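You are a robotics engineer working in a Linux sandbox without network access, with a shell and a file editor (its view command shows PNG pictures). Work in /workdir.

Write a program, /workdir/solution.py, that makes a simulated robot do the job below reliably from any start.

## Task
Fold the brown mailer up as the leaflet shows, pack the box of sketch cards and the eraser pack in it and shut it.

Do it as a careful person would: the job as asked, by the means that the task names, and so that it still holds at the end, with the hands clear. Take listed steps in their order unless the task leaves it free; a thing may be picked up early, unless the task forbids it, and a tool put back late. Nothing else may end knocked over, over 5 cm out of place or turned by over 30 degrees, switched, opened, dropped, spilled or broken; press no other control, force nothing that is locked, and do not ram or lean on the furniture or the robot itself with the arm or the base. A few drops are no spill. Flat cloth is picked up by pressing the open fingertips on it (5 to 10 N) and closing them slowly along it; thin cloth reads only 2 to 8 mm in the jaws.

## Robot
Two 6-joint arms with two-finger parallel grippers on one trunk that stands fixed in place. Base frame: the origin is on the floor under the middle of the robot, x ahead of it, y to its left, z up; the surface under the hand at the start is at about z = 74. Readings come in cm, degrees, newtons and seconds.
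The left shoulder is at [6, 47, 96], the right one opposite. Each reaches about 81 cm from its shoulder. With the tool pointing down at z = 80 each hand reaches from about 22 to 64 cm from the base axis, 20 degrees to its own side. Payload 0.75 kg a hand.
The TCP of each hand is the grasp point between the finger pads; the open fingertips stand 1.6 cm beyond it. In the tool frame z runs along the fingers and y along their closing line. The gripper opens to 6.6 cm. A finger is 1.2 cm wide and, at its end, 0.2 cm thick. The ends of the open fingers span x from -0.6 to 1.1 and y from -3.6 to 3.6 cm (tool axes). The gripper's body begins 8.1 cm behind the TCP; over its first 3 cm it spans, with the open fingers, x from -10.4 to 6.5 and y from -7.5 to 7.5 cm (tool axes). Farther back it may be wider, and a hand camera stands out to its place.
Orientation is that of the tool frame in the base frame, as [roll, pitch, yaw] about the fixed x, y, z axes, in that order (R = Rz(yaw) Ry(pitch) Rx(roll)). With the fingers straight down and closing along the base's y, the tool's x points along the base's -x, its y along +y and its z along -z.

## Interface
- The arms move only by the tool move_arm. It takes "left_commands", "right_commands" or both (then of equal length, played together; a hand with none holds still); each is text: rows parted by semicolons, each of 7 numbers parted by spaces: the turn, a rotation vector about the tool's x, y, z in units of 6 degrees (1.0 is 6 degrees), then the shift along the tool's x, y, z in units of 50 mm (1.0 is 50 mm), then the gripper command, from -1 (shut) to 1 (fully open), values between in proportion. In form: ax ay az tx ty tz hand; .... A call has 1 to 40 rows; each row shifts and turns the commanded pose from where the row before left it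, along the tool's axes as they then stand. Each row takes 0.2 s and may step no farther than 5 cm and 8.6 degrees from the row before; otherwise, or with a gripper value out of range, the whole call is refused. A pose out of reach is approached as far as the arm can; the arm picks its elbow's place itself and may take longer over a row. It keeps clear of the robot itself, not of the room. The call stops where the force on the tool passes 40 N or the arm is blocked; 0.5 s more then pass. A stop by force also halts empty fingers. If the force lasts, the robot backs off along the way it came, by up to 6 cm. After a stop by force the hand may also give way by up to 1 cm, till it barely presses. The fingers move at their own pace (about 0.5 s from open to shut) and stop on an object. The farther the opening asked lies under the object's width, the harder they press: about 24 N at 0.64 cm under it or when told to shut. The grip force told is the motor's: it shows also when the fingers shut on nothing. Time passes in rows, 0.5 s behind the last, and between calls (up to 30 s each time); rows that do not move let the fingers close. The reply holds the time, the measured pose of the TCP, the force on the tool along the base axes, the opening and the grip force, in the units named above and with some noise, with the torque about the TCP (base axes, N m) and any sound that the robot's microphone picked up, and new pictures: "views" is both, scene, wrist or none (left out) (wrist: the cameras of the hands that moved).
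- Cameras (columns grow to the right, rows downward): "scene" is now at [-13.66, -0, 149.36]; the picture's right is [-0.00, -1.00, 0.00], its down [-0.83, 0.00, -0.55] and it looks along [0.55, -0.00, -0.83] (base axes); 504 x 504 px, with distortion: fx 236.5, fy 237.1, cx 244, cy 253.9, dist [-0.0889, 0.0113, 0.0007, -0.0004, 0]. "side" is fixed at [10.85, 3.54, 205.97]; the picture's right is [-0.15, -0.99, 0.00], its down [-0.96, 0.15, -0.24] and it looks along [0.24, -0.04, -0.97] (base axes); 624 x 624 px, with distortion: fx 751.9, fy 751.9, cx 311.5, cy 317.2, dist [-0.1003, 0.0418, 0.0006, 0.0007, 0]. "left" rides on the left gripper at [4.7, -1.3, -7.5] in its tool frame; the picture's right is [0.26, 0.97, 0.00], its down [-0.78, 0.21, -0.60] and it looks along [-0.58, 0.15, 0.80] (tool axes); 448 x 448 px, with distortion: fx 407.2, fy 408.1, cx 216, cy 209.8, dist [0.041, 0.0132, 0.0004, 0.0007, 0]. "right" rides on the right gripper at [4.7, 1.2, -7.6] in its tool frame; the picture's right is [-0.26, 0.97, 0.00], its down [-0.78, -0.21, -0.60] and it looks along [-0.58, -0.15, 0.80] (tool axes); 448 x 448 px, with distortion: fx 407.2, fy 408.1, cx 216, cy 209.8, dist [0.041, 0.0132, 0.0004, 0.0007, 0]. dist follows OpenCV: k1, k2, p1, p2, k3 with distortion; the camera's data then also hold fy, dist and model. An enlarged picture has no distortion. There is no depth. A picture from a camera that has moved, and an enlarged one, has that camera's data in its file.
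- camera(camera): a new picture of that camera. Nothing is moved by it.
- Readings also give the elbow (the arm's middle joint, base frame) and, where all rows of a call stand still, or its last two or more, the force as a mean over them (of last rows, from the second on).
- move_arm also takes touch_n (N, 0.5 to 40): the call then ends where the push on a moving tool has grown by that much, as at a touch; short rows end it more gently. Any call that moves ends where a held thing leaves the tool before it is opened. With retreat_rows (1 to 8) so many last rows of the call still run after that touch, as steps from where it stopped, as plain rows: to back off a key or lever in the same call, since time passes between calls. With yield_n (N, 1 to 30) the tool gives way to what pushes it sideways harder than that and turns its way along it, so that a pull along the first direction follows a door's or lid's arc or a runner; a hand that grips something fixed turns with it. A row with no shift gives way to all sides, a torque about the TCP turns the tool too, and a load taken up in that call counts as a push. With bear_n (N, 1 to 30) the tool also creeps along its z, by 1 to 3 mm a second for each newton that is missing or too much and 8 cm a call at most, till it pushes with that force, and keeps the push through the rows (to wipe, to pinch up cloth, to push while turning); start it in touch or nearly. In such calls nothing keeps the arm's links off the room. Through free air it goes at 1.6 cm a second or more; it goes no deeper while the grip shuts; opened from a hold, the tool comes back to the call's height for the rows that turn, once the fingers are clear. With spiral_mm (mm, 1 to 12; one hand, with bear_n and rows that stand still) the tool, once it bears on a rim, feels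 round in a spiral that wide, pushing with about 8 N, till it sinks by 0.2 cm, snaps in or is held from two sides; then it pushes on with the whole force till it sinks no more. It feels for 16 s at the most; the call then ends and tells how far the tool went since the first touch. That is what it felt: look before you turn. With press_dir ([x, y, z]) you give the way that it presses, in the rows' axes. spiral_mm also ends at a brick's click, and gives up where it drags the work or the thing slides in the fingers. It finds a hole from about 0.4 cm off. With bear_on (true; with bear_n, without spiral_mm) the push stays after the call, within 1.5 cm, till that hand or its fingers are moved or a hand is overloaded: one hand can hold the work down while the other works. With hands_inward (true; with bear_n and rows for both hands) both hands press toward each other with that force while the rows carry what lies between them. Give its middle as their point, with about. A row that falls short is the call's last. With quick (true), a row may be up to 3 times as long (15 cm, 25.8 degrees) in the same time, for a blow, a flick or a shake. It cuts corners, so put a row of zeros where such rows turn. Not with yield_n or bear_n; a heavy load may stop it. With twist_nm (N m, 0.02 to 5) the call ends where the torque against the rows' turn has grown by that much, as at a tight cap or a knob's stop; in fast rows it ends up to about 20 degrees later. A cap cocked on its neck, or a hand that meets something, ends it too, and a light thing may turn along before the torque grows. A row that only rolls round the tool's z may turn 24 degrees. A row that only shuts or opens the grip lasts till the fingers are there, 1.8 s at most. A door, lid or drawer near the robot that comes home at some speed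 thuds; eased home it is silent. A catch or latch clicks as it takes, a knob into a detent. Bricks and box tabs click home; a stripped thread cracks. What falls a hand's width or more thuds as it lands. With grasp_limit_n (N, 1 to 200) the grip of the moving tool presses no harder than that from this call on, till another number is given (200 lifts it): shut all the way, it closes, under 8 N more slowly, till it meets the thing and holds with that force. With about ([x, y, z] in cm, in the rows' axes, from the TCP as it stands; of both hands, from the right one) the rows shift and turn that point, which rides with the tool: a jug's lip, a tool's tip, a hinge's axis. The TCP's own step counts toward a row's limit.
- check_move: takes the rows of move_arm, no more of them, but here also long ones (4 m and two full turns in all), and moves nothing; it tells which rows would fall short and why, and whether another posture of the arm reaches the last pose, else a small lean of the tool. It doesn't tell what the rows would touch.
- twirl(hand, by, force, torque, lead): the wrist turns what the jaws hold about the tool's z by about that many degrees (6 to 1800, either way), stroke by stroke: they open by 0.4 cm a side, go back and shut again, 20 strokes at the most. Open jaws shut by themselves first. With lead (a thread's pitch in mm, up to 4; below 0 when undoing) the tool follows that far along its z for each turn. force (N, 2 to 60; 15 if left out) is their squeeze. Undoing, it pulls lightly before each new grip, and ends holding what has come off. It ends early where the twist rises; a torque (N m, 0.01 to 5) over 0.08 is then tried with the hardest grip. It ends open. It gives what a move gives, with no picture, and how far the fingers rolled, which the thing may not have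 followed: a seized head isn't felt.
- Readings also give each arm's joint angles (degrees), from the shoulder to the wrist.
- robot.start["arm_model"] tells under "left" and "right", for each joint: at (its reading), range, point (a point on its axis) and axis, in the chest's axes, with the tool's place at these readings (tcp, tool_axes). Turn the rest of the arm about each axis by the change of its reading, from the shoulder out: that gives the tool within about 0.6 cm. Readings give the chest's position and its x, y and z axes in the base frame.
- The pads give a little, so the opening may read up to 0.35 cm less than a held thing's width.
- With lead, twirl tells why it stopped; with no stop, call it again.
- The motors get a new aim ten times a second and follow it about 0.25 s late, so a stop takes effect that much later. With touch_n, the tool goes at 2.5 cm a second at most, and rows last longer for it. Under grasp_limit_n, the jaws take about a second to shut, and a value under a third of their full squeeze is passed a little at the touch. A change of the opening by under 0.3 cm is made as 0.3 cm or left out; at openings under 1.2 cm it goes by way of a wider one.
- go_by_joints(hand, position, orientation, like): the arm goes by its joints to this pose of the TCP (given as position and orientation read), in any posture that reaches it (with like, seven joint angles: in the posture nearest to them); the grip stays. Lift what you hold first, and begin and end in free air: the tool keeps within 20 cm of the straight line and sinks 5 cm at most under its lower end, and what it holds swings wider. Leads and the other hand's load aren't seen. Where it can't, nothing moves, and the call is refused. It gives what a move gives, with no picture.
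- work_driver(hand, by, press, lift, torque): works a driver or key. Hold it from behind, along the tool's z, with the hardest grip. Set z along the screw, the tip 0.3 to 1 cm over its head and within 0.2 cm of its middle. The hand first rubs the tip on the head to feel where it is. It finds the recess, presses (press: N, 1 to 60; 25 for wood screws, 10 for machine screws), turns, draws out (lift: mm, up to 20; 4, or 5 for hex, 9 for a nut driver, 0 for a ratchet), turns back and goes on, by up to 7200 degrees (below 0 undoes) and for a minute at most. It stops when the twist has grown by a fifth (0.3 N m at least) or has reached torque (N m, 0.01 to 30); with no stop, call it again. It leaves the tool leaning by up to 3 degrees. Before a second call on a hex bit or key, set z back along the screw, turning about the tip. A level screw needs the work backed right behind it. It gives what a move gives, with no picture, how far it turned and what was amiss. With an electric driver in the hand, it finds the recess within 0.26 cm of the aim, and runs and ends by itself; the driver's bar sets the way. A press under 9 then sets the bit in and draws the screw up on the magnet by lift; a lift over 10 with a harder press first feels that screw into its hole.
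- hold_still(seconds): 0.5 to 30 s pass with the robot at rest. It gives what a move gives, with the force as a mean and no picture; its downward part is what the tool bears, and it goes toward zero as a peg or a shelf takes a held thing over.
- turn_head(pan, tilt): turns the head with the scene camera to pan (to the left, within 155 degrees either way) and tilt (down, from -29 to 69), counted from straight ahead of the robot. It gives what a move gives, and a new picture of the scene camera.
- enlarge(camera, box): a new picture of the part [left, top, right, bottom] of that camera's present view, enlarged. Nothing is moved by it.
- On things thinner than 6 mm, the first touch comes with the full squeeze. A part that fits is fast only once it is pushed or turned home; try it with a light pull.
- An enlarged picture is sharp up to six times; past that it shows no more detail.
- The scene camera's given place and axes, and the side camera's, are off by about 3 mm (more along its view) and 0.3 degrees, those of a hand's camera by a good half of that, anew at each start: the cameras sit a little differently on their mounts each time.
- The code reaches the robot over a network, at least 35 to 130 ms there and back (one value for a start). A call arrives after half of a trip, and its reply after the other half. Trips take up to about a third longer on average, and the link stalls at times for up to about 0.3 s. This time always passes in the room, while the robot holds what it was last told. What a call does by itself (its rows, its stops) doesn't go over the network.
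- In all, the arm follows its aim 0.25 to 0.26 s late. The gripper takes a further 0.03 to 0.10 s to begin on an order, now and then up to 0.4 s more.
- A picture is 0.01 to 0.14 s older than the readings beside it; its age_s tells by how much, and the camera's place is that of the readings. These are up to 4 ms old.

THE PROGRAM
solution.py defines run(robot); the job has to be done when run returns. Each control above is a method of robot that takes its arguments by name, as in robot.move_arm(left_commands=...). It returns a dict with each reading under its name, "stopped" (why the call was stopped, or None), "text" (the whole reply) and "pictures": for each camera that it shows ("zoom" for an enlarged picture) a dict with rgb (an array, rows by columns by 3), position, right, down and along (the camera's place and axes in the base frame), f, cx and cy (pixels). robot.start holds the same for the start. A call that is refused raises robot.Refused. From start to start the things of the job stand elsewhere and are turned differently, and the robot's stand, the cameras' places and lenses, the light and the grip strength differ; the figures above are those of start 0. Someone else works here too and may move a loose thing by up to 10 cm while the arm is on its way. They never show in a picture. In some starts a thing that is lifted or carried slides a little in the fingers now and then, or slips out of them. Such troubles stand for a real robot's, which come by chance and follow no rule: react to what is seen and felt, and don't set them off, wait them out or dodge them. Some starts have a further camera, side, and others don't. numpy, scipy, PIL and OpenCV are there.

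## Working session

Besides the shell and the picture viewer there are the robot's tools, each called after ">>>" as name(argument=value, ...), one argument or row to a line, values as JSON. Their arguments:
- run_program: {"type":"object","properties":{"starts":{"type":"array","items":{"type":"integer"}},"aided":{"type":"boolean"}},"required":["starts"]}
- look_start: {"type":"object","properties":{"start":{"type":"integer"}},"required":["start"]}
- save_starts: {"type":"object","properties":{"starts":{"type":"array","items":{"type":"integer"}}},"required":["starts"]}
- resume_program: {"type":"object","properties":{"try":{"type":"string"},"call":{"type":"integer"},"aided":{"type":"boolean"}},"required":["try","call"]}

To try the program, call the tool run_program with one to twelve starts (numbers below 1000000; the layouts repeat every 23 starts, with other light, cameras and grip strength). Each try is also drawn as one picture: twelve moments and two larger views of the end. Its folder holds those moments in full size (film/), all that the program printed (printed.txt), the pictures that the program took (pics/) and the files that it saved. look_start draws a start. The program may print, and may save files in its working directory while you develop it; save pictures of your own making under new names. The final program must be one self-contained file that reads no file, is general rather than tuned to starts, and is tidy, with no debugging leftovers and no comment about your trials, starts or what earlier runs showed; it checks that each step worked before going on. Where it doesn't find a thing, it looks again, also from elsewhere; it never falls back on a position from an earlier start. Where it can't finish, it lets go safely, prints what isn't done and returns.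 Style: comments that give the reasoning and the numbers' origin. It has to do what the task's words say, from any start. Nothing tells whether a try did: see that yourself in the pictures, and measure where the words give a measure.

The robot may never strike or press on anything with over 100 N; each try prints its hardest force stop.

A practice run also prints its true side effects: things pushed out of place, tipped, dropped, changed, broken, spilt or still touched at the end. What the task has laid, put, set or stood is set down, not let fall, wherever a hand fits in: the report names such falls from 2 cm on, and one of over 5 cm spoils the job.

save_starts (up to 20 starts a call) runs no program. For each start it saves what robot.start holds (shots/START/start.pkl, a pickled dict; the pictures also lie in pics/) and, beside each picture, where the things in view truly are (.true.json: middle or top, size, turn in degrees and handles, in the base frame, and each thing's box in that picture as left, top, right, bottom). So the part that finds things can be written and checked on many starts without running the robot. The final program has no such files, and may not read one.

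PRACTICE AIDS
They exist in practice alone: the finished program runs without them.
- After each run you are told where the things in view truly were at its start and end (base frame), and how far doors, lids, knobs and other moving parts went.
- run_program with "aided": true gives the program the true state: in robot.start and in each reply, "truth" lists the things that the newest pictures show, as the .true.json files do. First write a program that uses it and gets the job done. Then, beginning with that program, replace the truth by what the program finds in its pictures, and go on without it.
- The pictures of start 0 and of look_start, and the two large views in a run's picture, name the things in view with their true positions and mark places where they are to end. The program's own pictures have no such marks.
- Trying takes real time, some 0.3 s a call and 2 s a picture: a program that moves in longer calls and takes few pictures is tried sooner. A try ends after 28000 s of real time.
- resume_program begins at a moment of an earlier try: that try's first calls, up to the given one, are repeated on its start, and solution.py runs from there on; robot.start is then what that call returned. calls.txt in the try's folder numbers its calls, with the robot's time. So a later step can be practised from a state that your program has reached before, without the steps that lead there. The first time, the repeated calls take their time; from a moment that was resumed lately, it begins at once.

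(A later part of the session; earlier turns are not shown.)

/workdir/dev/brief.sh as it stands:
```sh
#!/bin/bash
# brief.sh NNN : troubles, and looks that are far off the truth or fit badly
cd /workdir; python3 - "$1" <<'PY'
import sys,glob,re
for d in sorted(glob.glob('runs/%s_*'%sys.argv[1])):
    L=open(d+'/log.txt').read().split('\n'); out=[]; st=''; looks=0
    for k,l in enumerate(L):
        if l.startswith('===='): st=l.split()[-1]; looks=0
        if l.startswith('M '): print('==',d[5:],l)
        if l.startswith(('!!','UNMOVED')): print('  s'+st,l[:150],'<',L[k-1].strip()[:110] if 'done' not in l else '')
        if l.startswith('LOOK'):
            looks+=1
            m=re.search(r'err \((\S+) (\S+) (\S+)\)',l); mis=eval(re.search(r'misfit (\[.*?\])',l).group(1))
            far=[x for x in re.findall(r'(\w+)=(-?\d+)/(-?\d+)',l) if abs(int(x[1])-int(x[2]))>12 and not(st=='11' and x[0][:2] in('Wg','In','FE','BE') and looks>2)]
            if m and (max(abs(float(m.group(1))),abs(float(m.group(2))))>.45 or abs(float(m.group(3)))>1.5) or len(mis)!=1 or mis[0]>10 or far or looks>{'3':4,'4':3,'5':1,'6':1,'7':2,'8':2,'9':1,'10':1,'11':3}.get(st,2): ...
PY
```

>>> run_program(
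  starts=[4,23,24,25,28,30,33,50],
  aided=true,
)

```text
start 4: the program ran to its end; ended at 960 s after 350 calls; force stops 0; side effects: none; picture: runs/061_start4/film.png
truly, at the start (base frame, cm): brown mailer middle [35.9, -5.5, 74.1], turned -121.0 degrees; box of sketch cards middle [50.4, -34.3, 74.9], turned 160.0 degrees; brown mailer inside top [36.2, -5.7, 74.3], turned -121.0 degrees; eraser pack middle [63.7, 12.1, 74.9], turned 114.0 degrees; brown mailer right lid wing middle [45.4, -23.0, 74.1], turned to 0.0 degrees (shut 90.0, open 0.0); brown mailer right back ear middle [37.2, -19.8, 74.1], turned to 0.0 degrees (shut 90.0, open 0.0); brown mailer tuck flap middle [57.4, -18.3, 74.1], turned to -0.0 degrees (shut 90.0, open 0.0); brown mailer lid middle [50.5, -14.2, 74.1], turned to -0.0 degrees (shut 90.0, open 0.0); brown mailer right inner wall middle [26.7, -20.9, 74.1], turned to 0.0 degrees (shut 90.0, open 0.0); brown mailer front wall middle [28.6, -1.2, 74.1], turned to 0.0 degrees (shut 90.0, open 0.0); brown mailer right wall top middle [28.2, -18.4, 74.1], turned to 0.0 degrees (shut 90.0, open 0.0); brown mailer left front ear middle [34.6, 8.7, 74.1], turned to -0.0 degrees (shut 90.0, open 0.0); brown mailer right outer wall middle [29.8, -15.8, 74.1], turned to -0.0 degrees (shut 90.0, open 0.0); brown mailer back wall middle [43.3, -9.9, 74.1], turned to -0.0 degrees (shut 90.0, open 0.0); brown mailer left outer wall middle [42.0, 4.8, 74.1], turned to -0.0 degrees (shut 90.0, open 0.0); brown mailer left wall top middle [43.5, 7.4, 74.1], turned to 0.0 degrees (shut 90.0, open 0.0)
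truly, at the end (base frame, cm): brown mailer middle [48.2, -1.7, 74.1], turned -90.0 degrees; box of sketch cards middle [47.9, -4.6, 75.2], turned -179.0 degrees; brown mailer inside top [48.6, -1.7, 74.3], turned -90.0 degrees; eraser pack middle [48.2, 1.9, 75.2], turned 1.0 degrees; stump cup middle [39.0, 36.0, 77.0], turned -80.0 degrees; board clip middle [50.8, 29.5, 77.9], turned -90.0 degrees; board clip middle [50.8, 37.5, 77.9], turned -90.0 degrees; drawing board middle [58.0, 33.5, 82.2], turned -90.0 degrees; brown mailer right wall top middle [48.2, -10.8, 79.5], turned to 87.8 degrees (shut 90.0, open 0.0); brown mailer right front ear middle [44.9, -10.7, 76.7], turned to 89.5 degrees (shut 90.0, open 0.0); brown mailer left wall top middle [48.2, 7.3, 79.5], turned to 88.1 degrees (shut 90.0, open 0.0); brown mailer right outer wall middle [48.2, -11.1, 76.8], turned to 89.5 degrees (shut 90.0, open 0.0); brown mailer left front ear middle [44.8, 7.3, 76.7], turned to 89.5 degrees (shut 90.0, open 0.0); brown mailer right lid wing middle [48.2, -10.0, 77.3], turned to 88.7 degrees (shut 90.0, open 0.0); board holder middle [54.0, 33.5, 76.0], turned -90.0 degrees; brown mailer right inner wall middle [48.2, -10.4, 76.9], turned to 91.5 degrees (shut 90.0, open 0.0)
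truly, parts that move: brown mailer right lid wing turns from 90 (shut) to 0 (open) degrees: 0 at the start, 0 to 88.7 on the way, 88.7 at the end; brown mailer right back ear turns from 90 (shut) to 0 (open) degrees: 0 at the start, -46.6 to 172 on the way, 89.5 at the end; brown mailer tuck flap turns from 90 (shut) to 0 (open) degrees: -0 at the start, -0.1 to 104.6 on the way, 89 at the end; brown mailer lid turns from 90 (shut) to 0 (open) degrees: -0 at the start, -0.8 to 90.5 on the way, 90.5 at the end; brown mailer right inner wall turns from 90 (shut) to 0 (open) degrees: 0 at the start, 0 to 108 on the way, 91.5 at the end; brown mailer front wall turns from 90 (shut) to 0 (open) degrees: 0 at the start, 0 to 153.6 on the way, 89.1 at the end; brown mailer right wall top turns from 90 (shut) to 0 (open) degrees: 0 at the start, 0 to 99.2 on the way, 87.8 at the end; brown mailer left front ear turns from 90 (shut) to 0 (open) degrees: -0 at the start, -45.9 to 172 on the way, 89.5 at the end
all done, t=960

start 23: the program ran to its end; ended at 877 s after 316 calls; force stops 0; side effects: none; picture: runs/061_start23/film.png
truly, at the start (base frame, cm): brown mailer middle [31.8, -3.1, 74.1], turned -107.0 degrees; box of sketch cards middle [51.7, -25.3, 74.9], turned 31.0 degrees; brown mailer inside top [32.2, -3.2, 74.3], turned -107.0 degrees; eraser pack middle [53.6, 14.7, 74.9], turned -160.0 degrees; brown mailer left outer wall middle [35.3, 8.4, 74.1], turned to -0.0 degrees (shut 90.0, open 0.0); brown mailer left wall top middle [36.1, 11.2, 74.1], turned to 0.0 degrees (shut 90.0, open 0.0); brown mailer left inner wall middle [37.0, 14.0, 74.1], turned to 0.0 degrees (shut 90.0, open 0.0); brown mailer left front ear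 middle [27.1, 10.4, 74.1], turned to -0.0 degrees (shut 90.0, open 0.0); brown mailer left back ear middle [43.2, 5.5, 74.1], turned to 0.0 degrees (shut 90.0, open 0.0); brown mailer right back ear middle [36.5, -16.7, 74.1], turned to 0.0 degrees (shut 90.0, open 0.0); brown mailer right inner wall middle [26.6, -20.3, 74.1], turned to 0.0 degrees (shut 90.0, open 0.0); brown mailer front wall middle [23.6, -0.7, 74.1], turned to 0.0 degrees (shut 90.0, open 0.0); brown mailer right lid wing middle [45.3, -17.8, 74.1], turned to 0.0 degrees (shut 90.0, open 0.0); brown mailer right wall top middle [27.5, -17.5, 74.1], turned to 0.0 degrees (shut 90.0, open 0.0); brown mailer back wall middle [40.0, -5.6, 74.1], turned to -0.0 degrees (shut 90.0, open 0.0); brown mailer right outer wall middle [28.3, -14.6, 74.1], turned to -0.0 degrees (shut 90.0, open 0.0)
truly, at the end (base frame, cm): brown mailer middle [47.9, -1.2, 74.1], turned -89.0 degrees; box of sketch cards middle [48.2, -3.8, 75.2], turned 1.0 degrees; brown mailer inside top [48.3, -1.2, 74.3], turned -89.0 degrees; eraser pack middle [47.7, 2.5, 75.2], turned 1.0 degrees; board clip middle [45.8, 34.5, 77.9], turned -90.0 degrees; stump cup middle [34.0, 41.0, 77.0], turned -80.0 degrees; drawing board middle [53.0, 38.5, 82.2], turned -90.0 degrees; board clip middle [45.8, 42.5, 77.9], turned -90.0 degrees; brown mailer right wall top middle [48.0, -10.3, 79.5], turned to 86.9 degrees (shut 90.0, open 0.0); brown mailer right front ear middle [44.7, -10.3, 76.7], turned to 89.5 degrees (shut 90.0, open 0.0); board holder middle [49.0, 38.5, 76.0], turned -90.0 degrees; brown mailer left wall top middle [47.8, 7.8, 79.5], turned to 86.7 degrees (shut 90.0, open 0.0); brown mailer right outer wall middle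 [48.0, -10.6, 76.8], turned to 89.5 degrees (shut 90.0, open 0.0); brown mailer right lid wing middle [47.9, -9.5, 77.4], turned to 88.7 degrees (shut 90.0, open 0.0); brown mailer left front ear middle [44.4, 7.7, 76.7], turned to 89.6 degrees (shut 90.0, open 0.0); brown mailer right inner wall middle [48.0, -9.9, 76.9], turned to 92.3 degrees (shut 90.0, open 0.0)
truly, parts that move: brown mailer left outer wall turns from 90 (shut) to 0 (open) degrees: -0 at the start, -0.1 to 90.6 on the way, 89.5 at the end; brown mailer left wall top turns from 90 (shut) to 0 (open) degrees: 0 at the start, 0 to 98.6 on the way, 86.7 at the end; brown mailer left inner wall turns from 90 (shut) to 0 (open) degrees: 0 at the start, 0 to 112.2 on the way, 92.7 at the end; brown mailer left front ear turns from 90 (shut) to 0 (open) degrees: -0 at the start, -46.3 to 172 on the way, 89.6 at the end; brown mailer left back ear turns from 90 (shut) to 0 (open) degrees: 0 at the start, -48 to 172 on the way, 89.5 at the end; brown mailer right back ear turns from 90 (shut) to 0 (open) degrees: 0 at the start, -48.3 to 172 on the way, 89.5 at the end; brown mailer right inner wall turns from 90 (shut) to 0 (open) degrees: 0 at the start, 0 to 109.2 on the way, 92.3 at the end; brown mailer front wall turns from 90 (shut) to 0 (open) degrees: 0 at the start, 0 to 153.8 on the way, 89 at the end
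all done, t=877

start 24: the program ran to its end; ended at 899 s after 325 calls; force stops 0; side effects: none; picture: runs/061_start24/film.png
truly, at the start (base frame, cm): brown mailer middle [39.2, -14.4, 74.1], turned -89.0 degrees; box of sketch cards middle [54.5, -30.6, 74.9], turned 164.0 degrees; brown mailer inside top [39.6, -14.4, 74.3], turned -89.0 degrees; eraser pack middle [55.5, 4.5, 74.9], turned -156.0 degrees; brown mailer right inner wall middle [39.7, -32.3, 74.1], turned to 0.0 degrees (shut 90.0, open 0.0); brown mailer right wall top middle [39.6, -29.4, 74.1], turned to 0.0 degrees (shut 90.0, open 0.0); brown mailer right outer wall middle [39.5, -26.4, 74.1], turned to -0.0 degrees (shut 90.0, open 0.0); brown mailer right back ear middle [48.0, -25.8, 74.1], turned to 0.0 degrees (shut 90.0, open 0.0); brown mailer right front ear middle [31.1, -26.2, 74.1], turned to -0.0 degrees (shut 90.0, open 0.0); easel base middle [40.5, 60.0, 75.0], turned -90.0 degrees; brown mailer right lid wing middle [56.6, -24.1, 74.1], turned to 0.0 degrees (shut 90.0, open 0.0); easel side middle [47.5, 80.5, 82.1], turned -90.0 degrees; pencil ledge middle [26.5, 58.0, 75.1], turned -90.0 degrees; brown mailer back wall middle [47.8, -14.2, 74.1], turned to -0.0 degrees (shut 90.0, open 0.0); cross rail middle [37.5, 84.5, 76.2], turned -90.0 degrees; cross rail middle [32.5, 84.5, 76.2], turned -90.0 degrees
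truly, at the end (base frame, cm): brown mailer middle [47.5, -2.3, 74.1], turned -91.0 degrees; box of sketch cards middle [47.0, -5.1, 75.2], turned 179.0 degrees; brown mailer inside top [47.9, -2.3, 74.3], turned -91.0 degrees; eraser pack middle [47.1, 1.4, 75.2], turned 178.0 degrees; stump cup middle [34.0, 36.0, 77.0], turned -80.0 degrees; board clip middle [45.8, 29.5, 77.9], turned -90.0 degrees; drawing board middle [53.0, 33.5, 82.2], turned -90.0 degrees; board clip middle [45.8, 37.5, 77.9], turned -90.0 degrees; brown mailer right wall top middle [47.5, -11.3, 79.5], turned to 87.7 degrees (shut 90.0, open 0.0); board holder middle [49.0, 33.5, 76.0], turned -90.0 degrees; brown mailer right front ear middle [44.1, -11.2, 76.7], turned to 89.5 degrees (shut 90.0, open 0.0); brown mailer left wall top middle [47.6, 6.8, 79.5], turned to 87.6 degrees (shut 90.0, open 0.0); brown mailer right outer wall middle [47.4, -11.6, 76.8], turned to 89.5 degrees (shut 90.0, open 0.0); brown mailer right lid wing middle [47.5, -10.5, 77.3], turned to 88.8 degrees (shut 90.0, open 0.0); brown mailer right inner wall middle [47.5, -10.9, 76.9], turned to 91.5 degrees (shut 90.0, open 0.0); brown mailer left front ear middle [44.3, 6.8, 76.7], turned to 89.5 degrees (shut 90.0, open 0.0)
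truly, parts that move: brown mailer right inner wall turns from 90 (shut) to 0 (open) degrees: 0 at the start, 0 to 111 on the way, 91.5 at the end; brown mailer right wall top turns from 90 (shut) to 0 (open) degrees: 0 at the start, 0 to 99.3 on the way, 87.7 at the end; brown mailer right outer wall turns from 90 (shut) to 0 (open) degrees: -0 at the start, -0 to 90.5 on the way, 89.5 at the end; brown mailer right back ear turns from 90 (shut) to 0 (open) degrees: 0 at the start, -47.7 to 172 on the way, 89.5 at the end; brown mailer right front ear turns from 90 (shut) to 0 (open) degrees: -0 at the start, -45.9 to 172 on the way, 89.5 at the end; brown mailer right lid wing turns from 90 (shut) to 0 (open) degrees: 0 at the start, 0 to 88.8 on the way, 88.8 at the end; brown mailer back wall turns from 90 (shut) to 0 (open) degrees: -0 at the start, -0 to 153.6 on the way, 90.8 at the end; brown mailer front wall turns from 90 (shut) to 0 (open) degrees: 0 at the start, 0 to 153.8 on the way, 89.4 at the end
all done, t=899

start 25: the program ran to its end; ended at 973 s after 366 calls; force stops 0; side effects: none; picture: runs/061_start25/film.png
truly, at the start (base frame, cm): brown mailer middle [36.1, 1.2, 74.1], turned -97.0 degrees; box of sketch cards middle [46.7, -21.0, 74.9], turned 114.0 degrees; brown mailer inside top [36.5, 1.1, 74.3], turned -97.0 degrees; eraser pack middle [49.8, 29.0, 74.9], turned 160.0 degrees; brown mailer left front ear middle [29.1, 13.7, 74.1], turned to -0.0 degrees (shut 90.0, open 0.0); brown mailer left outer wall middle [37.5, 13.1, 74.1], turned to -0.0 degrees (shut 90.0, open 0.0); brown mailer right front ear middle [26.3, -9.3, 74.1], turned to -0.0 degrees (shut 90.0, open 0.0); brown mailer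 left wall top middle [37.9, 16.1, 74.1], turned to 0.0 degrees (shut 90.0, open 0.0); brown mailer left inner wall middle [38.2, 19.0, 74.1], turned to 0.0 degrees (shut 90.0, open 0.0); brown mailer right outer wall middle [34.7, -10.7, 74.1], turned to -0.0 degrees (shut 90.0, open 0.0); brown mailer right wall top middle [34.3, -13.7, 74.1], turned to 0.0 degrees (shut 90.0, open 0.0); brown mailer right inner wall middle [34.0, -16.6, 74.1], turned to 0.0 degrees (shut 90.0, open 0.0); brown mailer front wall middle [27.6, 2.2, 74.1], turned to 0.0 degrees (shut 90.0, open 0.0); brown mailer left back ear middle [45.8, 11.7, 74.1], turned to 0.0 degrees (shut 90.0, open 0.0); brown mailer right back ear middle [43.1, -11.3, 74.1], turned to 0.0 degrees (shut 90.0, open 0.0); brown mailer back wall middle [44.6, 0.2, 74.1], turned to -0.0 degrees (shut 90.0, open 0.0)
truly, at the end (base frame, cm): brown mailer middle [48.8, -1.2, 74.1], turned -88.0 degrees; box of sketch cards middle [48.9, -3.9, 75.2], turned -178.0 degrees; eraser pack middle [47.8, 2.1, 75.2], turned 2.0 degrees; board clip middle [45.8, 44.5, 77.9], turned -90.0 degrees; brown mailer right wall top middle [49.2, -10.2, 79.5], turned to 87.6 degrees (shut 90.0, open 0.0); brown mailer right front ear middle [45.9, -10.4, 76.7], turned to 89.5 degrees (shut 90.0, open 0.0); brown mailer left wall top middle [48.4, 7.8, 79.5], turned to 87.1 degrees (shut 90.0, open 0.0); stump cup middle [34.0, 51.0, 77.0], turned -80.0 degrees; drawing board middle [53.0, 48.5, 82.2], turned -90.0 degrees; brown mailer right outer wall middle [49.2, -10.6, 76.8], turned to 89.5 degrees (shut 90.0, open 0.0); brown mailer left front ear middle [45.1, 7.6, 76.7], turned to 89.5 degrees (shut 90.0, open 0.0);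 brown mailer right lid wing middle [49.2, -9.5, 77.3], turned to 88.8 degrees (shut 90.0, open 0.0); brown mailer right inner wall middle [49.2, -9.9, 76.9], turned to 91.6 degrees (shut 90.0, open 0.0); brown mailer left outer wall middle [48.4, 8.1, 76.8], turned to 89.5 degrees (shut 90.0, open 0.0); brown mailer left lid wing middle [48.5, 7.0, 77.3], turned to 88.5 degrees (shut 90.0, open 0.0); brown mailer left inner wall middle [48.4, 7.4, 76.9], turned to 92.4 degrees (shut 90.0, open 0.0)
truly, parts that move: brown mailer left front ear turns from 90 (shut) to 0 (open) degrees: -0 at the start, -45.7 to 172 on the way, 89.5 at the end; brown mailer left outer wall turns from 90 (shut) to 0 (open) degrees: -0 at the start, -0 to 90.6 on the way, 89.5 at the end; brown mailer right front ear turns from 90 (shut) to 0 (open) degrees: -0 at the start, -46.1 to 172 on the way, 89.5 at the end; brown mailer left wall top turns from 90 (shut) to 0 (open) degrees: 0 at the start, 0 to 98.6 on the way, 87.1 at the end; brown mailer left inner wall turns from 90 (shut) to 0 (open) degrees: 0 at the start, 0 to 117.4 on the way, 92.4 at the end; brown mailer right outer wall turns from 90 (shut) to 0 (open) degrees: -0 at the start, -0 to 90.5 on the way, 89.5 at the end; brown mailer right wall top turns from 90 (shut) to 0 (open) degrees: 0 at the start, 0 to 99.1 on the way, 87.6 at the end; brown mailer right inner wall turns from 90 (shut) to 0 (open) degrees: 0 at the start, 0 to 112.1 on the way, 91.6 at the end
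Looking again, as the eraser pack has been moved.
Looking again, as a move was cut short: stopped in row 19 (right hand): the held thing left the tool; the commanded pose is now the measured one.
Looking again, as the box of sketch cards has been moved.
all done, t=973

start 28: the program ran to its end; ended at 1012 s after 356 calls; force stops 0; side effects: none; picture: runs/061_start28/film.png
truly, at the start (base frame, cm): brown mailer middle [37.5, 9.1, 74.1], turned -109.0 degrees; box of sketch cards middle [52.5, -27.2, 74.9], turned 132.0 degrees; brown mailer inside top [37.9, 8.9, 74.3], turned -109.0 degrees; eraser pack middle [61.3, 29.7, 74.9], turned 168.0 degrees; brown mailer right wall top middle [32.6, -5.1, 74.1], turned to 0.0 degrees (shut 90.0, open 0.0); brown mailer right inner wall middle [31.6, -7.9, 74.1], turned to 0.0 degrees (shut 90.0, open 0.0); brown mailer right outer wall middle [33.6, -2.3, 74.1], turned to -0.0 degrees (shut 90.0, open 0.0); brown mailer right back ear middle [41.7, -4.6, 74.1], turned to 0.0 degrees (shut 90.0, open 0.0); brown mailer right front ear middle [25.7, 0.9, 74.1], turned to -0.0 degrees (shut 90.0, open 0.0); brown mailer right lid wing middle [50.3, -6.1, 74.1], turned to 0.0 degrees (shut 90.0, open 0.0); brown mailer front wall middle [29.4, 11.9, 74.1], turned to 0.0 degrees (shut 90.0, open 0.0); brown mailer back wall middle [45.6, 6.3, 74.1], turned to -0.0 degrees (shut 90.0, open 0.0); brown mailer left front ear middle [33.3, 22.8, 74.1], turned to -0.0 degrees (shut 90.0, open 0.0); brown mailer left outer wall middle [41.4, 20.4, 74.1], turned to -0.0 degrees (shut 90.0, open 0.0); brown mailer left wall top middle [42.4, 23.2, 74.1], turned to 0.0 degrees (shut 90.0, open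 0.0); brown mailer lid middle [53.5, 3.5, 74.1], turned to -0.0 degrees (shut 90.0, open 0.0)
truly, at the end (base frame, cm): brown mailer middle [47.8, -1.6, 74.1], turned -91.0 degrees; box of sketch cards middle [47.3, -4.2, 75.2], turned 180.0 degrees; eraser pack middle [47.8, 1.9, 75.2], turned -1.0 degrees; board clip middle [45.8, 44.5, 77.9], turned -90.0 degrees; brown mailer right wall top middle [47.7, -10.6, 79.5], turned to 87.4 degrees (shut 90.0, open 0.0); brown mailer right front ear middle [44.4, -10.6, 76.7], turned to 89.5 degrees (shut 90.0, open 0.0); brown mailer left wall top middle [47.9, 7.4, 79.5], turned to 87.5 degrees (shut 90.0, open 0.0); stump cup middle [34.0, 51.0, 77.0], turned -80.0 degrees; brown mailer right outer wall middle [47.7, -10.9, 76.8], turned to 89.5 degrees (shut 90.0, open 0.0); brown mailer left front ear middle [44.6, 7.5, 76.7], turned to 89.5 degrees (shut 90.0, open 0.0); brown mailer right lid wing middle [47.7, -9.8, 77.3], turned to 88.8 degrees (shut 90.0, open 0.0); brown mailer right inner wall middle [47.7, -10.2, 76.9], turned to 91.8 degrees (shut 90.0, open 0.0); drawing board middle [53.0, 48.5, 82.2], turned -90.0 degrees; brown mailer left outer wall middle [47.9, 7.8, 76.8], turned to 89.5 degrees (shut 90.0, open 0.0); brown mailer left lid wing middle [47.9, 6.7, 77.3], turned to 88.7 degrees (shut 90.0, open 0.0); brown mailer left inner wall middle [47.9, 7.1, 76.9], turned to 91.7 degrees (shut 90.0, open 0.0)
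truly, parts that move: brown mailer right wall top turns from 90 (shut) to 0 (open) degrees: 0 at the start, 0 to 99.1 on the way, 87.4 at the end; brown mailer right inner wall turns from 90 (shut) to 0 (open) degrees: 0 at the start, 0 to 112.6 on the way, 91.8 at the end; brown mailer right outer wall turns from 90 (shut) to 0 (open) degrees: -0 at the start, -0 to 90.6 on the way, 89.5 at the end; brown mailer right back ear turns from 90 (shut) to 0 (open) degrees: 0 at the start, -48.1 to 172 on the way, 89.5 at the end; brown mailer right front ear turns from 90 (shut) to 0 (open) degrees: -0 at the start, -46 to 172 on the way, 89.5 at the end; brown mailer right lid wing turns from 90 (shut) to 0 (open) degrees: 0 at the start, 0 to 88.8 on the way, 88.8 at the end; brown mailer front wall turns from 90 (shut) to 0 (open) degrees: 0 at the start, 0 to 153.7 on the way, 89.4 at the end; brown mailer back wall turns from 90 (shut) to 0 (open) degrees: -0 at the start, -0 to 153.8 on the way, 90.8 at the end
Looking again, as a hand has no hold of the board.
all done, t=1012

start 30: the program ran to its end; ended at 895 s after 323 calls; force stops 0; side effects: none; picture: runs/061_start30/film.png
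truly, at the start (base frame, cm): brown mailer middle [32.3, 4.0, 74.1], turned -87.0 degrees; box of sketch cards middle [35.5, -26.8, 74.9], turned 113.0 degrees; brown mailer inside top [32.7, 4.1, 74.3], turned -87.0 degrees; eraser pack middle [50.0, 33.9, 74.9], turned 5.0 degrees; brown mailer left back ear middle [40.1, 16.1, 74.1], turned to 0.0 degrees (shut 90.0, open 0.0); brown mailer left lid wing middle [48.8, 15.1, 74.1], turned to 0.0 degrees (shut 90.0, open 0.0); brown mailer left wall top middle [31.5, 19.0, 74.1], turned to 0.0 degrees (shut 90.0, open 0.0); brown mailer left outer wall middle [31.6, 16.0, 74.1], turned to -0.0 degrees (shut 90.0, open 0.0); brown mailer left inner wall middle [31.3, 21.9, 74.1], turned to 0.0 degrees (shut 90.0, open 0.0); brown mailer back wall middle [40.9, 4.5, 74.1], turned to -0.0 degrees (shut 90.0, open 0.0); brown mailer lid middle [49.2, 5.0, 74.1], turned to -0.0 degrees (shut 90.0, open 0.0); brown mailer left front ear middle [23.2, 15.1, 74.1], turned to -0.0 degrees (shut 90.0, open 0.0); brown mailer tuck flap middle [57.2, 5.5, 74.1], turned to -0.0 degrees (shut 90.0, open 0.0); board clip middle [40.8, 44.5, 77.9], turned -90.0 degrees; brown mailer front wall middle [23.8, 3.6, 74.1], turned to 0.0 degrees (shut 90.0, open 0.0); brown mailer right front ear middle [24.6, -8.0, 74.1], turned to -0.0 degrees (shut 90.0, open 0.0)
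truly, at the end (base frame, cm): brown mailer middle [49.3, -1.5, 74.1], turned -89.0 degrees; box of sketch cards middle [49.1, -4.1, 75.2], turned -178.0 degrees; brown mailer inside top [49.7, -1.5, 74.3], turned -89.0 degrees; eraser pack middle [48.9, 2.2, 75.2], turned 0.0 degrees; board clip middle [40.8, 44.5, 77.9], turned -90.0 degrees; drawing board middle [48.0, 48.5, 82.2], turned -90.0 degrees; brown mailer right wall top middle [49.5, -10.6, 79.5], turned to 87.3 degrees (shut 90.0, open 0.0); brown mailer right front ear middle [46.2, -10.6, 76.7], turned to 89.5 degrees (shut 90.0, open 0.0); stump cup middle [29.0, 51.0, 77.0], turned -80.0 degrees; brown mailer left wall top middle [49.1, 7.5, 79.5], turned to 88.1 degrees (shut 90.0, open 0.0); board clip middle [40.8, 52.5, 77.9], turned -90.0 degrees; brown mailer right outer wall middle [49.5, -10.9, 76.8], turned to 89.5 degrees (shut 90.0, open 0.0); brown mailer right lid wing middle [49.5, -9.8, 77.3], turned to 88.8 degrees (shut 90.0, open 0.0); brown mailer left front ear middle [45.8, 7.4, 76.7], turned to 89.5 degrees (shut 90.0, open 0.0); brown mailer right inner wall middle [49.5, -10.2, 76.9], turned to 92.0 degrees (shut 90.0, open 0.0); board holder middle [44.0, 48.5, 76.0], turned -90.0 degrees
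truly, parts that move: brown mailer left back ear turns from 90 (shut) to 0 (open) degrees: 0 at the start, -47.9 to 172 on the way, 89.6 at the end; brown mailer left lid wing turns from 90 (shut) to 0 (open) degrees: 0 at the start, -2.7 to 88.3 on the way, 88.2 at the end; brown mailer left wall top turns from 90 (shut) to 0 (open) degrees: 0 at the start, 0 to 99 on the way, 88.1 at the end; brown mailer left outer wall turns from 90 (shut) to 0 (open) degrees: -0 at the start, -0 to 90.6 on the way, 90 at the end; brown mailer left inner wall turns from 90 (shut) to 0 (open) degrees: 0 at the start, -0.1 to 114.9 on the way, 91.7 at the end; brown mailer back wall turns from 90 (shut) to 0 (open) degrees: -0 at the start, -0 to 153.9 on the way, 90.8 at the end; brown mailer lid turns from 90 (shut) to 0 (open) degrees: -0 at the start, -1.4 to 91.5 on the way, 91.5 at the end; brown mailer left front ear turns from 90 (shut) to 0 (open) degrees: -0 at the start, -46.1 to 172 on the way, 89.5 at the end
all done, t=895

start 33: the program ran to its end; ended at 882 s after 318 calls; force stops 0; side effects: none; picture: runs/061_start33/film.png
truly, at the start (base frame, cm): brown mailer middle [31.1, 2.7, 74.1], turned -88.0 degrees; box of sketch cards middle [44.0, -31.3, 74.9], turned -50.0 degrees; brown mailer inside top [31.5, 2.7, 74.3], turned -88.0 degrees; eraser pack middle [53.5, 23.2, 74.9], turned 83.0 degrees; brown mailer right wall top middle [31.6, -12.2, 74.1], turned to 0.0 degrees (shut 90.0, open 0.0); brown mailer right outer wall middle [31.5, -9.3, 74.1], turned to -0.0 degrees (shut 90.0, open 0.0); brown mailer right inner wall middle [31.6, -15.2, 74.1], turned to 0.0 degrees (shut 90.0, open 0.0); brown mailer right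 back ear middle [39.9, -8.6, 74.1], turned to 0.0 degrees (shut 90.0, open 0.0); brown mailer right front ear middle [23.0, -9.1, 74.1], turned to -0.0 degrees (shut 90.0, open 0.0); pencil ledge middle [26.5, 73.0, 75.1], turned -90.0 degrees; brown mailer back wall middle [39.7, 3.0, 74.1], turned to -0.0 degrees (shut 90.0, open 0.0); brown mailer right lid wing middle [48.5, -6.9, 74.1], turned to 0.0 degrees (shut 90.0, open 0.0); easel base middle [40.5, 75.0, 75.0], turned -90.0 degrees; brown mailer front wall middle [22.6, 2.5, 74.1], turned to 0.0 degrees (shut 90.0, open 0.0); brown mailer lid middle [48.1, 3.2, 74.1], turned to -0.0 degrees (shut 90.0, open 0.0); stump cup middle [34.0, 51.0, 77.0], turned -80.0 degrees
truly, at the end (base frame, cm): brown mailer middle [48.3, -1.2, 74.1], turned -90.0 degrees; box of sketch cards middle [48.1, -4.0, 75.2], turned 0.0 degrees; brown mailer inside top [48.7, -1.2, 74.3], turned -90.0 degrees; eraser pack middle [48.3, 2.4, 75.2], turned 0.0 degrees; board clip middle [45.8, 44.5, 77.9], turned -90.0 degrees; brown mailer right wall top middle [48.2, -10.2, 79.5], turned to 87.8 degrees (shut 90.0, open 0.0); brown mailer right front ear middle [44.9, -10.2, 76.7], turned to 89.5 degrees (shut 90.0, open 0.0); brown mailer left wall top middle [48.3, 7.8, 79.5], turned to 88.1 degrees (shut 90.0, open 0.0); stump cup middle [34.0, 51.0, 77.0], turned -80.0 degrees; brown mailer right outer wall middle [48.2, -10.5, 76.8], turned to 89.5 degrees (shut 90.0, open 0.0); brown mailer right lid wing middle [48.2, -9.4, 77.3], turned to 88.7 degrees (shut 90.0, open 0.0); brown mailer right inner wall middle [48.2, -9.8, 76.9], turned to 91.4 degrees (shut 90.0, open 0.0); brown mailer left front ear middle [45.0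, 7.8, 76.7], turned to 89.9 degrees (shut 90.0, open 0.0); drawing board middle [53.0, 48.5, 82.2], turned -90.0 degrees; brown mailer left outer wall middle [48.3, 8.2, 76.8], turned to 89.5 degrees (shut 90.0, open 0.0); brown mailer left lid wing middle [48.3, 7.1, 77.3], turned to 88.5 degrees (shut 90.0, open 0.0)
truly, parts that move: brown mailer right wall top turns from 90 (shut) to 0 (open) degrees: 0 at the start, 0 to 98.6 on the way, 87.8 at the end; brown mailer right outer wall turns from 90 (shut) to 0 (open) degrees: -0 at the start, -0 to 90.5 on the way, 89.5 at the end; brown mailer right inner wall turns from 90 (shut) to 0 (open) degrees: 0 at the start, 0 to 111 on the way, 91.4 at the end; brown mailer right back ear turns from 90 (shut) to 0 (open) degrees: 0 at the start, -47.2 to 172 on the way, 89.5 at the end; brown mailer right front ear turns from 90 (shut) to 0 (open) degrees: -0 at the start, -45.2 to 172 on the way, 89.5 at the end; brown mailer back wall turns from 90 (shut) to 0 (open) degrees: -0 at the start, -0 to 153.4 on the way, 91.2 at the end; brown mailer right lid wing turns from 90 (shut) to 0 (open) degrees: 0 at the start, -0.2 to 88.7 on the way, 88.7 at the end; brown mailer front wall turns from 90 (shut) to 0 (open) degrees: 0 at the start, 0 to 153.5 on the way, 89.2 at the end
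all done, t=882

start 50: the program ran to its end; ended at 929 s after 340 calls; force stops 0; side effects: none; picture: runs/061_start50/film.png
truly, at the start (base frame, cm): brown mailer middle [35.9, -5.5, 74.1], turned -121.0 degrees; box of sketch cards middle [50.4, -34.3, 74.9], turned 160.0 degrees; brown mailer inside top [36.2, -5.7, 74.3], turned -121.0 degrees; eraser pack middle [63.7, 12.1, 74.9], turned 114.0 degrees; brown mailer left front ear middle [34.6, 8.7, 74.1], turned to -0.0 degrees (shut 90.0, open 0.0); brown mailer left outer wall middle [42.0, 4.8, 74.1], turned to -0.0 degrees (shut 90.0, open 0.0); brown mailer left wall top middle [43.5, 7.4, 74.1], turned to 0.0 degrees (shut 90.0, open 0.0); brown mailer front wall middle [28.6, -1.2, 74.1], turned to 0.0 degrees (shut 90.0, open 0.0); brown mailer left inner wall middle [45.0, 9.9, 74.1], turned to 0.0 degrees (shut 90.0, open 0.0); brown mailer left back ear middle [49.0, 0.2, 74.1], turned to 0.0 degrees (shut 90.0, open 0.0); brown mailer right lid wing middle [45.4, -23.0, 74.1], turned to 0.0 degrees (shut 90.0, open 0.0); brown mailer right back ear middle [37.2, -19.8, 74.1], turned to 0.0 degrees (shut 90.0, open 0.0); brown mailer back wall middle [43.3, -9.9, 74.1], turned to -0.0 degrees (shut 90.0, open 0.0); brown mailer right inner wall middle [26.7, -20.9, 74.1], turned to 0.0 degrees (shut 90.0, open 0.0); brown mailer right wall top middle [28.2, -18.4, 74.1], turned to 0.0 degrees (shut 90.0, open 0.0); brown mailer right outer wall middle [29.8, -15.8, 74.1], turned to -0.0 degrees (shut 90.0, open 0.0)
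truly, at the end (base frame, cm): brown mailer middle [47.7, -1.7, 74.1], turned -92.0 degrees; box of sketch cards middle [47.6, -4.4, 75.2], turned 179.0 degrees; brown mailer inside top [48.1, -1.7, 74.3], turned -92.0 degrees; eraser pack middle [48.4, 2.0, 75.2], turned -2.0 degrees; stump cup middle [39.0, 36.0, 77.0], turned -80.0 degrees; board clip middle [50.8, 29.5, 77.9], turned -90.0 degrees; board clip middle [50.8, 37.5, 77.9], turned -90.0 degrees; drawing board middle [58.0, 33.5, 82.2], turned -90.0 degrees; brown mailer right wall top middle [47.4, -10.7, 79.5], turned to 87.7 degrees (shut 90.0, open 0.0); brown mailer right front ear middle [44.0, -10.6, 76.7], turned to 89.5 degrees (shut 90.0, open 0.0); brown mailer left wall top middle [48.1, 7.3, 79.5], turned to 87.7 degrees (shut 90.0, open 0.0); brown mailer right outer wall middle [47.4, -11.0, 76.8], turned to 89.5 degrees (shut 90.0, open 0.0); brown mailer right lid wing middle [47.4, -9.9, 77.3], turned to 88.8 degrees (shut 90.0, open 0.0); brown mailer left front ear middle [44.8, 7.5, 76.7], turned to 89.5 degrees (shut 90.0, open 0.0); brown mailer right inner wall middle [47.4, -10.3, 76.9], turned to 91.5 degrees (shut 90.0, open 0.0); board holder middle [54.0, 33.5, 76.0], turned -90.0 degrees
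truly, parts that move: brown mailer left front ear turns from 90 (shut) to 0 (open) degrees: -0 at the start, -46.1 to 172 on the way, 89.5 at the end; brown mailer left outer wall turns from 90 (shut) to 0 (open) degrees: -0 at the start, -0 to 90.5 on the way, 89.5 at the end; brown mailer left wall top turns from 90 (shut) to 0 (open) degrees: 0 at the start, 0 to 99 on the way, 87.7 at the end; brown mailer front wall turns from 90 (shut) to 0 (open) degrees: 0 at the start, 0 to 153.8 on the way, 89.4 at the end; brown mailer left inner wall turns from 90 (shut) to 0 (open) degrees: 0 at the start, -0.1 to 110.9 on the way, 91.6 at the end; brown mailer left back ear turns from 90 (shut) to 0 (open) degrees: 0 at the start, -47.5 to 172 on the way, 89.5 at the end; brown mailer right lid wing turns from 90 (shut) to 0 (open) degrees: 0 at the start, 0 to 88.8 on the way, 88.8 at the end; brown mailer right back ear turns from 90 (shut) to 0 (open) degrees: 0 at the start, -47.3 to 172 on the way, 89.5 at the end
all done, t=929
```

```bash
cd /workdir; dev/brief.sh 061 | cut -c1-260; grep -n -B8 -A8 "!! Looking" runs/061_start25/log.txt | cut -c1-200 | grep -v keys | head -90
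```

```text
== 061_start23 M (31.85 -3.21 -17.0) easel 43.6 28.6 leaflet 64.8 table 22.4
  s3 UNMOVED? true (33.15 -5.68 -2.2) taken (32.88 -5.19 -2.5) < #69 come:902<hold | l -1.1 1.4 1.2 lag 0.1 -0.1 0.2 F -1 4 2 o6.59
  s11 LOOK #300 t816 (47.79 -1.36 0.6) err (-0.48 0.02 -0.2) tilt 0 misfit [0.1] lid=30 tuck=48 Inl=102 Wgl=79 Wgr=79/76
  s11 !! all done, t=877 < 
== 061_start24 M (39.55 -13.79 1.8) easel 43.6 24.6 leaflet 67.2 table 22.4
  s11 !! all done, t=899 < 
== 061_start25 M (35.35 1.20 -7.2) easel 43.2 39.0 leaflet 63.6 table 22.0
  s2 !! Looking again, as the eraser pack has been moved. < >> taken
  s9 !! Looking again, as a move was cut short: stopped in row 19 (right hand): the held thing left the tool; the commanded pose is now the measured one. < #258 pack:1694<pack_item | r -1.9 -17.0 2.1 lag 0.0 0.0 0.0 F 1 1 -1 o4.06
  s9 LOOK #278 t727 (39.55 0.39 -1.0) err (-0.20 -0.03 0.1) tilt 0 misfit [0.1] Rmr=88/80 Inr=90/99
  s9 !! Looking again, as the box of sketch cards has been moved. < >> taken
  s9 LOOK #290 t756 (39.55 0.39 -1.0) err (-0.20 -0.03 0.1) tilt 0 misfit [0.1] Rmr=88/80 Inr=90/99
  s9 LOOK #305 t786 (39.55 0.39 -1.0) err (-0.20 -0.03 0.1) tilt 0 misfit [0.1] Rmr=88/80
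  s11 !! all done, t=973 < 
== 061_start28 M (37.27 9.11 -19.0) easel 43.2 39.0 leaflet 66.8 table 22.0
  s3 LOOK #110 t274 (35.50 -0.14 -0.4) err (-0.04 0.09 -0.3) tilt 0 misfit [0.6] back=91 BEl=-18 BEr=-18
  s4 !! Looking again, as a hand has no hold of the board. < #132 raise_wall:1348<stand_wall | r -8.0 -10.7 2.7 lag -0.7 0.3 -0.1 F 2 1 3 o0.00
  s4 LOOK #178 t496 (39.28 -0.14 -0.4) err (-0.05 0.06 0.1) tilt 0 misfit [0.5] front=92 FEl=-18 FEr=-18
  s11 !! all done, t=1012 < 
== 061_start30 M (31.77 4.15 3.6) easel 37.6 39.0 leaflet 61.2 table 21.6
  s11 !! all done, t=895 < 
== 061_start33 M (31.19 2.77 1.5) easel 43.6 39.0 leaflet 65.2 table 22.4
  s11 !! all done, t=882 < 
== 061_start4 M (35.79 -5.33 -30.2) easel 48.0 24.2 leaflet 68.8 table 23.6
  s3 LOOK #116 t260 (36.50 -5.50 -3.1) err (-0.01 0.02 0.1) tilt 0 misfit [0.2] 
  s3 LOOK #127 t305 (35.50 -5.60 -0.1) err (0.10 0.01 -0.1) tilt 0 misfit [0.5] back=93 BEl=-17 BEr=-16
  s11 LOOK #332 t894 (47.61 -1.50 0.1) err (-0.12 0.02 -0.1) tilt 0 misfit [0.0] lid=30 tuck=63/46 Wgl=80 Wgr=80
  s11 !! all done, t=960 < 
== 061_start50 M (36.00 -5.24 -30.0) easel 48.4 24.2 leaflet 69.2 table 23.6
  s4 LOOK #162 t424 (39.39 -5.39 0.7) err (0.08 0.07 -0.1) tilt 0 misfit [0.0] front=91 tuck=2 FEl=-18 Wgl=-1 FEr=-16
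  s11 !! all done, t=929 < 
37-  #33 leave:896<put | r 0.2 -28.5 30.3 lag 0.1 0.1 -0.3 F 1 0 -3 o6.61
38-LOOK #34 t68 (35.35 1.20 -7.2) err (-0.00 -0.00 -0.0) tilt 0 misfit [0.9] 
39-FIND the box of sketch cards (49.83 -37.76 155.4) in M (19.27 -36.83 162.6)  true (49.97 -37.97 154.6) tilt 0
40-saved s1 call 36 t 68.2
41-==== stage 2
42-FIND the eraser pack (49.09 28.77 159.6) in M (10.17 29.08 166.8)  true (49.26 28.93 159.6) tilt 0
43-  #39 come:902<pick | l 10.5 30.6 5.8 lag 0.1 -0.1 0.0 F 1 -1 1 o6.61
44-   >> taken
45:!! Looking again, as the eraser pack has been moved.
46-  #42 withdraw:947<clear_away | l 10.4 30.6 5.7 lag 0.0 -0.0 0.0 F 1 -1 2 o6.61
47-  #43 withdraw:947<clear_away | l 10.4 30.6 11.6 lag 0.1 -0.0 0.2 F -0 -1 -2 o6.61
48-  #44 withdraw:947<clear_away | l 10.4 30.7 19.8 lag 0.0 -0.0 0.2 F -0 -1 -2 o6.61
49-  #45 leave:896<withdraw | l -6.6 25.0 30.3 lag 0.0 0.2 -0.3 F 3 -2 2 o6.61
50-  #46 park:892<withdraw | l -6.6 25.1 30.3 lag -0.0 0.1 -0.3 F 4 -3 2 o6.61 | r 0.2 -28.6 30.3 lag 0.0 0.2 -0.3 F 3 3 2 o6.61
51-LOOK #47 t86 (35.35 1.20 -7.2) err (-0.00 -0.00 -0.0) tilt 0 misfit [1.0] 
52-FIND the eraser pack (41.65 33.48 161.7) in M (2.21 32.81 168.9)  true (41.79 33.59 161.6) tilt 0
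53-  #50 come:902<pick | l 1.9 31.3 5.9 lag -0.0 0.0 -0.1 F 0 -2 2 o6.61
--
246-   >> taken
247-CLOSE (0.50 -0.03 0.0)
248-  #255 pick:1612<pack | r 11.3 -38.4 2.5 lag 0.1 0.2 0.1 F 1 1 2 o6.55
249-  #256 pick:1614<pack | r 11.3 -38.0 0.6 lag 0.2 0.1 0.2 F -2 -2 2 o6.55
250-  #257 pick:1617<pack | r 11.4 -37.9 0.7 lag 0.0 -0.1 0.1 F -4 -2 3 o5.54
252-   >> stopped in row 19 (right hand): the held thing left the tool; the commanded pose is now the measured one
253-  #258 pack:1694<pack_item | r -1.9 -17.0 2.1 lag 0.0 0.0 0.0 F 1 1 -1 o4.06
254:!! Looking again, as a move was cut short: stopped in row 19 (right hand): the held thing left the tool; the commanded pose is now the measured one.
255-  #259 lower_load:957<withdraw | r -1.8 -16.9 1.9 lag -0.1 -0.1 -0.5 F -2 -3 3 o2.30
256-  #260 withdraw:947<pack_item | r -1.5 -16.6 2.5 lag -0.3 -0.3 -0.6 F -1 1 -3 o3.30
257-  #261 withdraw:947<pack_item | r -3.0 -16.8 8.3 lag -0.3 -0.1 -0.5 F 3 3 -3 o3.30
258-  #262 withdraw:947<pack_item | r -3.3 -16.8 20.6 lag -0.0 -0.1 -0.6 F -0 -1 -2 o3.30
259-  #263 leave:896<withdraw | r -7.1 -27.7 30.6 lag -0.0 0.1 -0.6 F 3 3 1 o3.30
260-  #264 park:892<withdraw | l -8.0 26.7 29.7 lag -0.1 -0.2 0.3 F -3 2 -2 o0.00 | r -7.0 -27.7 30.3 lag -0.1 0.2 -0.3 F -2 -2 -1 o3.30
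261-LOOK #265 t702 (39.55 0.39 -1.0) err (-0.20 -0.03 0.1) tilt 0 misfit [0.1] Rmr=88/80 Inr=90/99
262-FIND the box of sketch cards (37.38 -15.60 -5.4) in M (-1.89 -16.03 -4.4)  true (37.53 -15.68 174.6) tilt 0
--
269-  #274 set_aside:1677<pack | r 11.1 -38.0 2.0 lag 0.1 -0.2 -0.0 F -4 -2 2 o5.54
270-  #275 put:1631<set_aside | r 11.4 -38.0 1.2 lag -0.3 -0.2 -0.4 F -4 -1 9 o5.54
271-  #276 put:1633<set_aside | r 11.2 -37.9 0.9 lag -0.1 -0.3 -0.1 F -4 -1 2 o6.61
272-  #277 leave:896<put | r -7.1 -27.6 30.4 lag 0.0 0.1 -0.4 F 0 -1 -3 o6.61
273-LOOK #278 t727 (39.55 0.39 -1.0) err (-0.20 -0.03 0.1) tilt 0 misfit [0.1] Rmr=88/80 Inr=90/99
274-FIND the box of sketch cards (48.87 -39.16 66.0) in M (10.01 -39.38 67.0)  true (49.87 -37.87 154.6) tilt 0
275-  #282 come:902<pick | r 10.6 -38.1 5.7 lag -0.0 0.0 0.1 F 1 -0 1 o6.61
276-   >> taken
277:!! Looking again, as the box of sketch cards has been moved.
278-  #285 withdraw:947<pack_item | r 10.5 -37.9 5.5 lag 0.1 -0.1 0.2 F -2 1 2 o6.61
279-  #286 withdraw:947<pack_item | r 10.6 -38.0 11.5 lag 0.0 -0.1 0.2 F -0 0 -2 o6.61
280-  #287 withdraw:947<pack_item | r 10.5 -38.2 19.7 lag 0.1 0.1 0.3 F 0 -0 -3 o6.61
281-  #288 leave:896<withdraw | r -6.9 -27.7 30.3 lag -0.1 0.2 -0.3 F 3 1 -1 o6.61
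282-  #289 park:892<withdraw | l -7.8 26.4 29.9 lag -0.2 0.0 0.1 F -1 -0 0 o0.00 | r -7.1 -27.8 30.1 lag 0.1 0.3 -0.1 F 0 2 -1 o6.61
283-LOOK #290 t756 (39.55 0.39 -1.0) err (-0.20 -0.03 0.1) tilt 0 misfit [0.1] Rmr=88/80 Inr=90/99
284-FIND the box of sketch cards (49.70 -37.57 155.1) in M (10.81 -37.78 156.1)  true (49.87 -37.87 154.6) tilt 0
285-  #293 come:902<pick | r 11.0 -37.8 5.8 lag 0.1 -0.1 0.2 F 0 -0 2 o6.61
```

```bash
cd /workdir; grep -n -B10 -A22 "!! Looking" runs/061_start28/log.txt | cut -c1-200
```

```text
118-  #122 come:902<pry_ear | r -8.1 -13.1 1.4 lag 0.1 0.2 -0.0 F -1 0 2 o4.18
119-  #123 pry_ear:1307<stand_wall | r -7.8 -12.5 0.3 lag -0.2 0.2 0.0 F -3 -9 1 o4.25
120-  #124 pry_ear:1310<stand_wall | r -7.8 -11.6 2.4 lag -0.2 0.2 0.2 F -2 -9 3 o4.28
121-  #125 pry_ear:1312<stand_wall | r -7.8 -12.1 3.0 lag -0.2 -0.1 0.2 F 3 5 -2 o4.18
122-  #126 leave:896<pry_ear | r -7.2 -27.1 29.9 lag -0.2 0.2 0.1 F 0 -0 -2 o4.18
123-  #127 leave:896<unhold | l -7.7 27.6 30.2 lag 0.1 -0.4 -0.2 F -0 -1 -2 o3.02
124-  #128 come:902<hold | l -1.1 1.2 1.6 lag 0.1 -0.2 -0.1 F 1 -1 1 o6.59
125-  #130 hold:926<raise_wall | l -1.1 1.1 0.4 lag 0.1 -0.1 -0.1 F -0 2 23 o6.55
126-  #131 come:902<raise_wall | r -7.2 -14.4 2.5 lag -0.5 -0.0 -0.0 F -2 -2 3 o3.38
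127-  #132 raise_wall:1348<stand_wall | r -8.0 -10.7 2.7 lag -0.7 0.3 -0.1 F 2 1 3 o0.00
128:!! Looking again, as a hand has no hold of the board.
129-  #133 withdraw:947<stand_wall | r -8.0 -11.0 2.5 lag -0.1 0.3 0.2 F 1 -0 -3 o1.01
130-  #134 withdraw:947<stand_wall | r -9.9 -15.2 6.3 lag -0.1 0.2 0.2 F 1 3 -4 o1.01
131-  #135 withdraw:947<stand_wall | r -9.8 -15.1 19.9 lag -0.2 0.2 0.1 F -0 0 -2 o1.01
132-  #136 leave:896<withdraw | r -7.5 -27.0 30.1 lag 0.1 0.1 -0.1 F -0 0 -2 o1.01
133-  #137 withdraw:947<stand_wall | l -1.1 1.1 0.5 lag 0.0 0.0 -0.1 F 2 -4 2 o6.59
134-  #138 withdraw:947<stand_wall | l -2.9 1.3 5.8 lag 0.1 -0.1 0.4 F 3 -6 -3 o6.59
135-  #139 withdraw:947<stand_wall | l -2.9 1.1 19.7 lag 0.1 0.0 0.3 F 0 0 -3 o6.59
136-  #140 leave:896<withdraw | l -7.6 27.1 30.3 lag 0.0 0.0 -0.3 F 1 -2 1 o6.59
137-  #141 park:892<withdraw | l -7.6 27.2 30.2 lag -0.0 -0.1 -0.2 F -1 1 -1 o6.59 | r -7.2 -27.0 29.8 lag -0.2 0.1 0.2 F -3 -2 -1 o1.01
138-LOOK #142 t364 (39.86 -0.58 0.6) err (-0.06 0.07 -0.1) tilt 0 misfit [0.5] front=2 tuck=-3 FEl=-0 Wgl=-4/0 FEr=6
139-  #143 come:902<hold | l -8.5 6.0 1.3 lag 0.2 0.0 0.1 F 0 -1 2 o3.02
140-  #145 hold:926<pry_ear | l -8.3 5.9 0.5 lag -0.0 0.1 -0.3 F -0 2 23 o3.02
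141-  #146 come:902<pry_ear | r -7.8 -13.1 1.1 lag -0.2 0.2 0.3 F -1 -0 2 o4.18
142-  #147 pry_ear:1307<stand_wall | r -8.2 -12.3 0.4 lag 0.2 -0.1 -0.1 F -1 -6 1 o4.25
143-  #148 pry_ear:1310<stand_wall | r -8.2 -11.4 2.4 lag 0.2 -0.0 0.3 F -3 -7 2 o4.21
144-  #149 pry_ear:1312<stand_wall | r -7.9 -12.4 2.8 lag -0.1 0.2 0.4 F 2 4 -2 o4.18
145-  #150 leave:896<pry_ear | r -8.0 -26.2 30.0 lag -0.1 -0.2 0.0 F 0 0 -2 o4.18
146-  #151 leave:896<unhold | l -7.7 28.0 30.4 lag 0.1 -0.3 -0.4 F -1 -0 -2 o3.02
147-  #152 come:902<hold | l -1.3 1.0 1.3 lag 0.3 0.0 0.1 F 0 -1 2 o6.55
148-  #154 hold:926<raise_wall | l -1.2 1.0 0.4 lag 0.2 -0.0 -0.1 F -2 3 24 o6.52
149-  #155 come:902<raise_wall | r -7.5 -14.6 2.6 lag -0.1 0.1 -0.0 F -1 -1 3 o3.46
150-  #156 raise_wall:1348<stand_wall | r -8.0 -11.1 2.3 lag -0.7 0.7 0.4 F 1 -2 -0 o0.40
```

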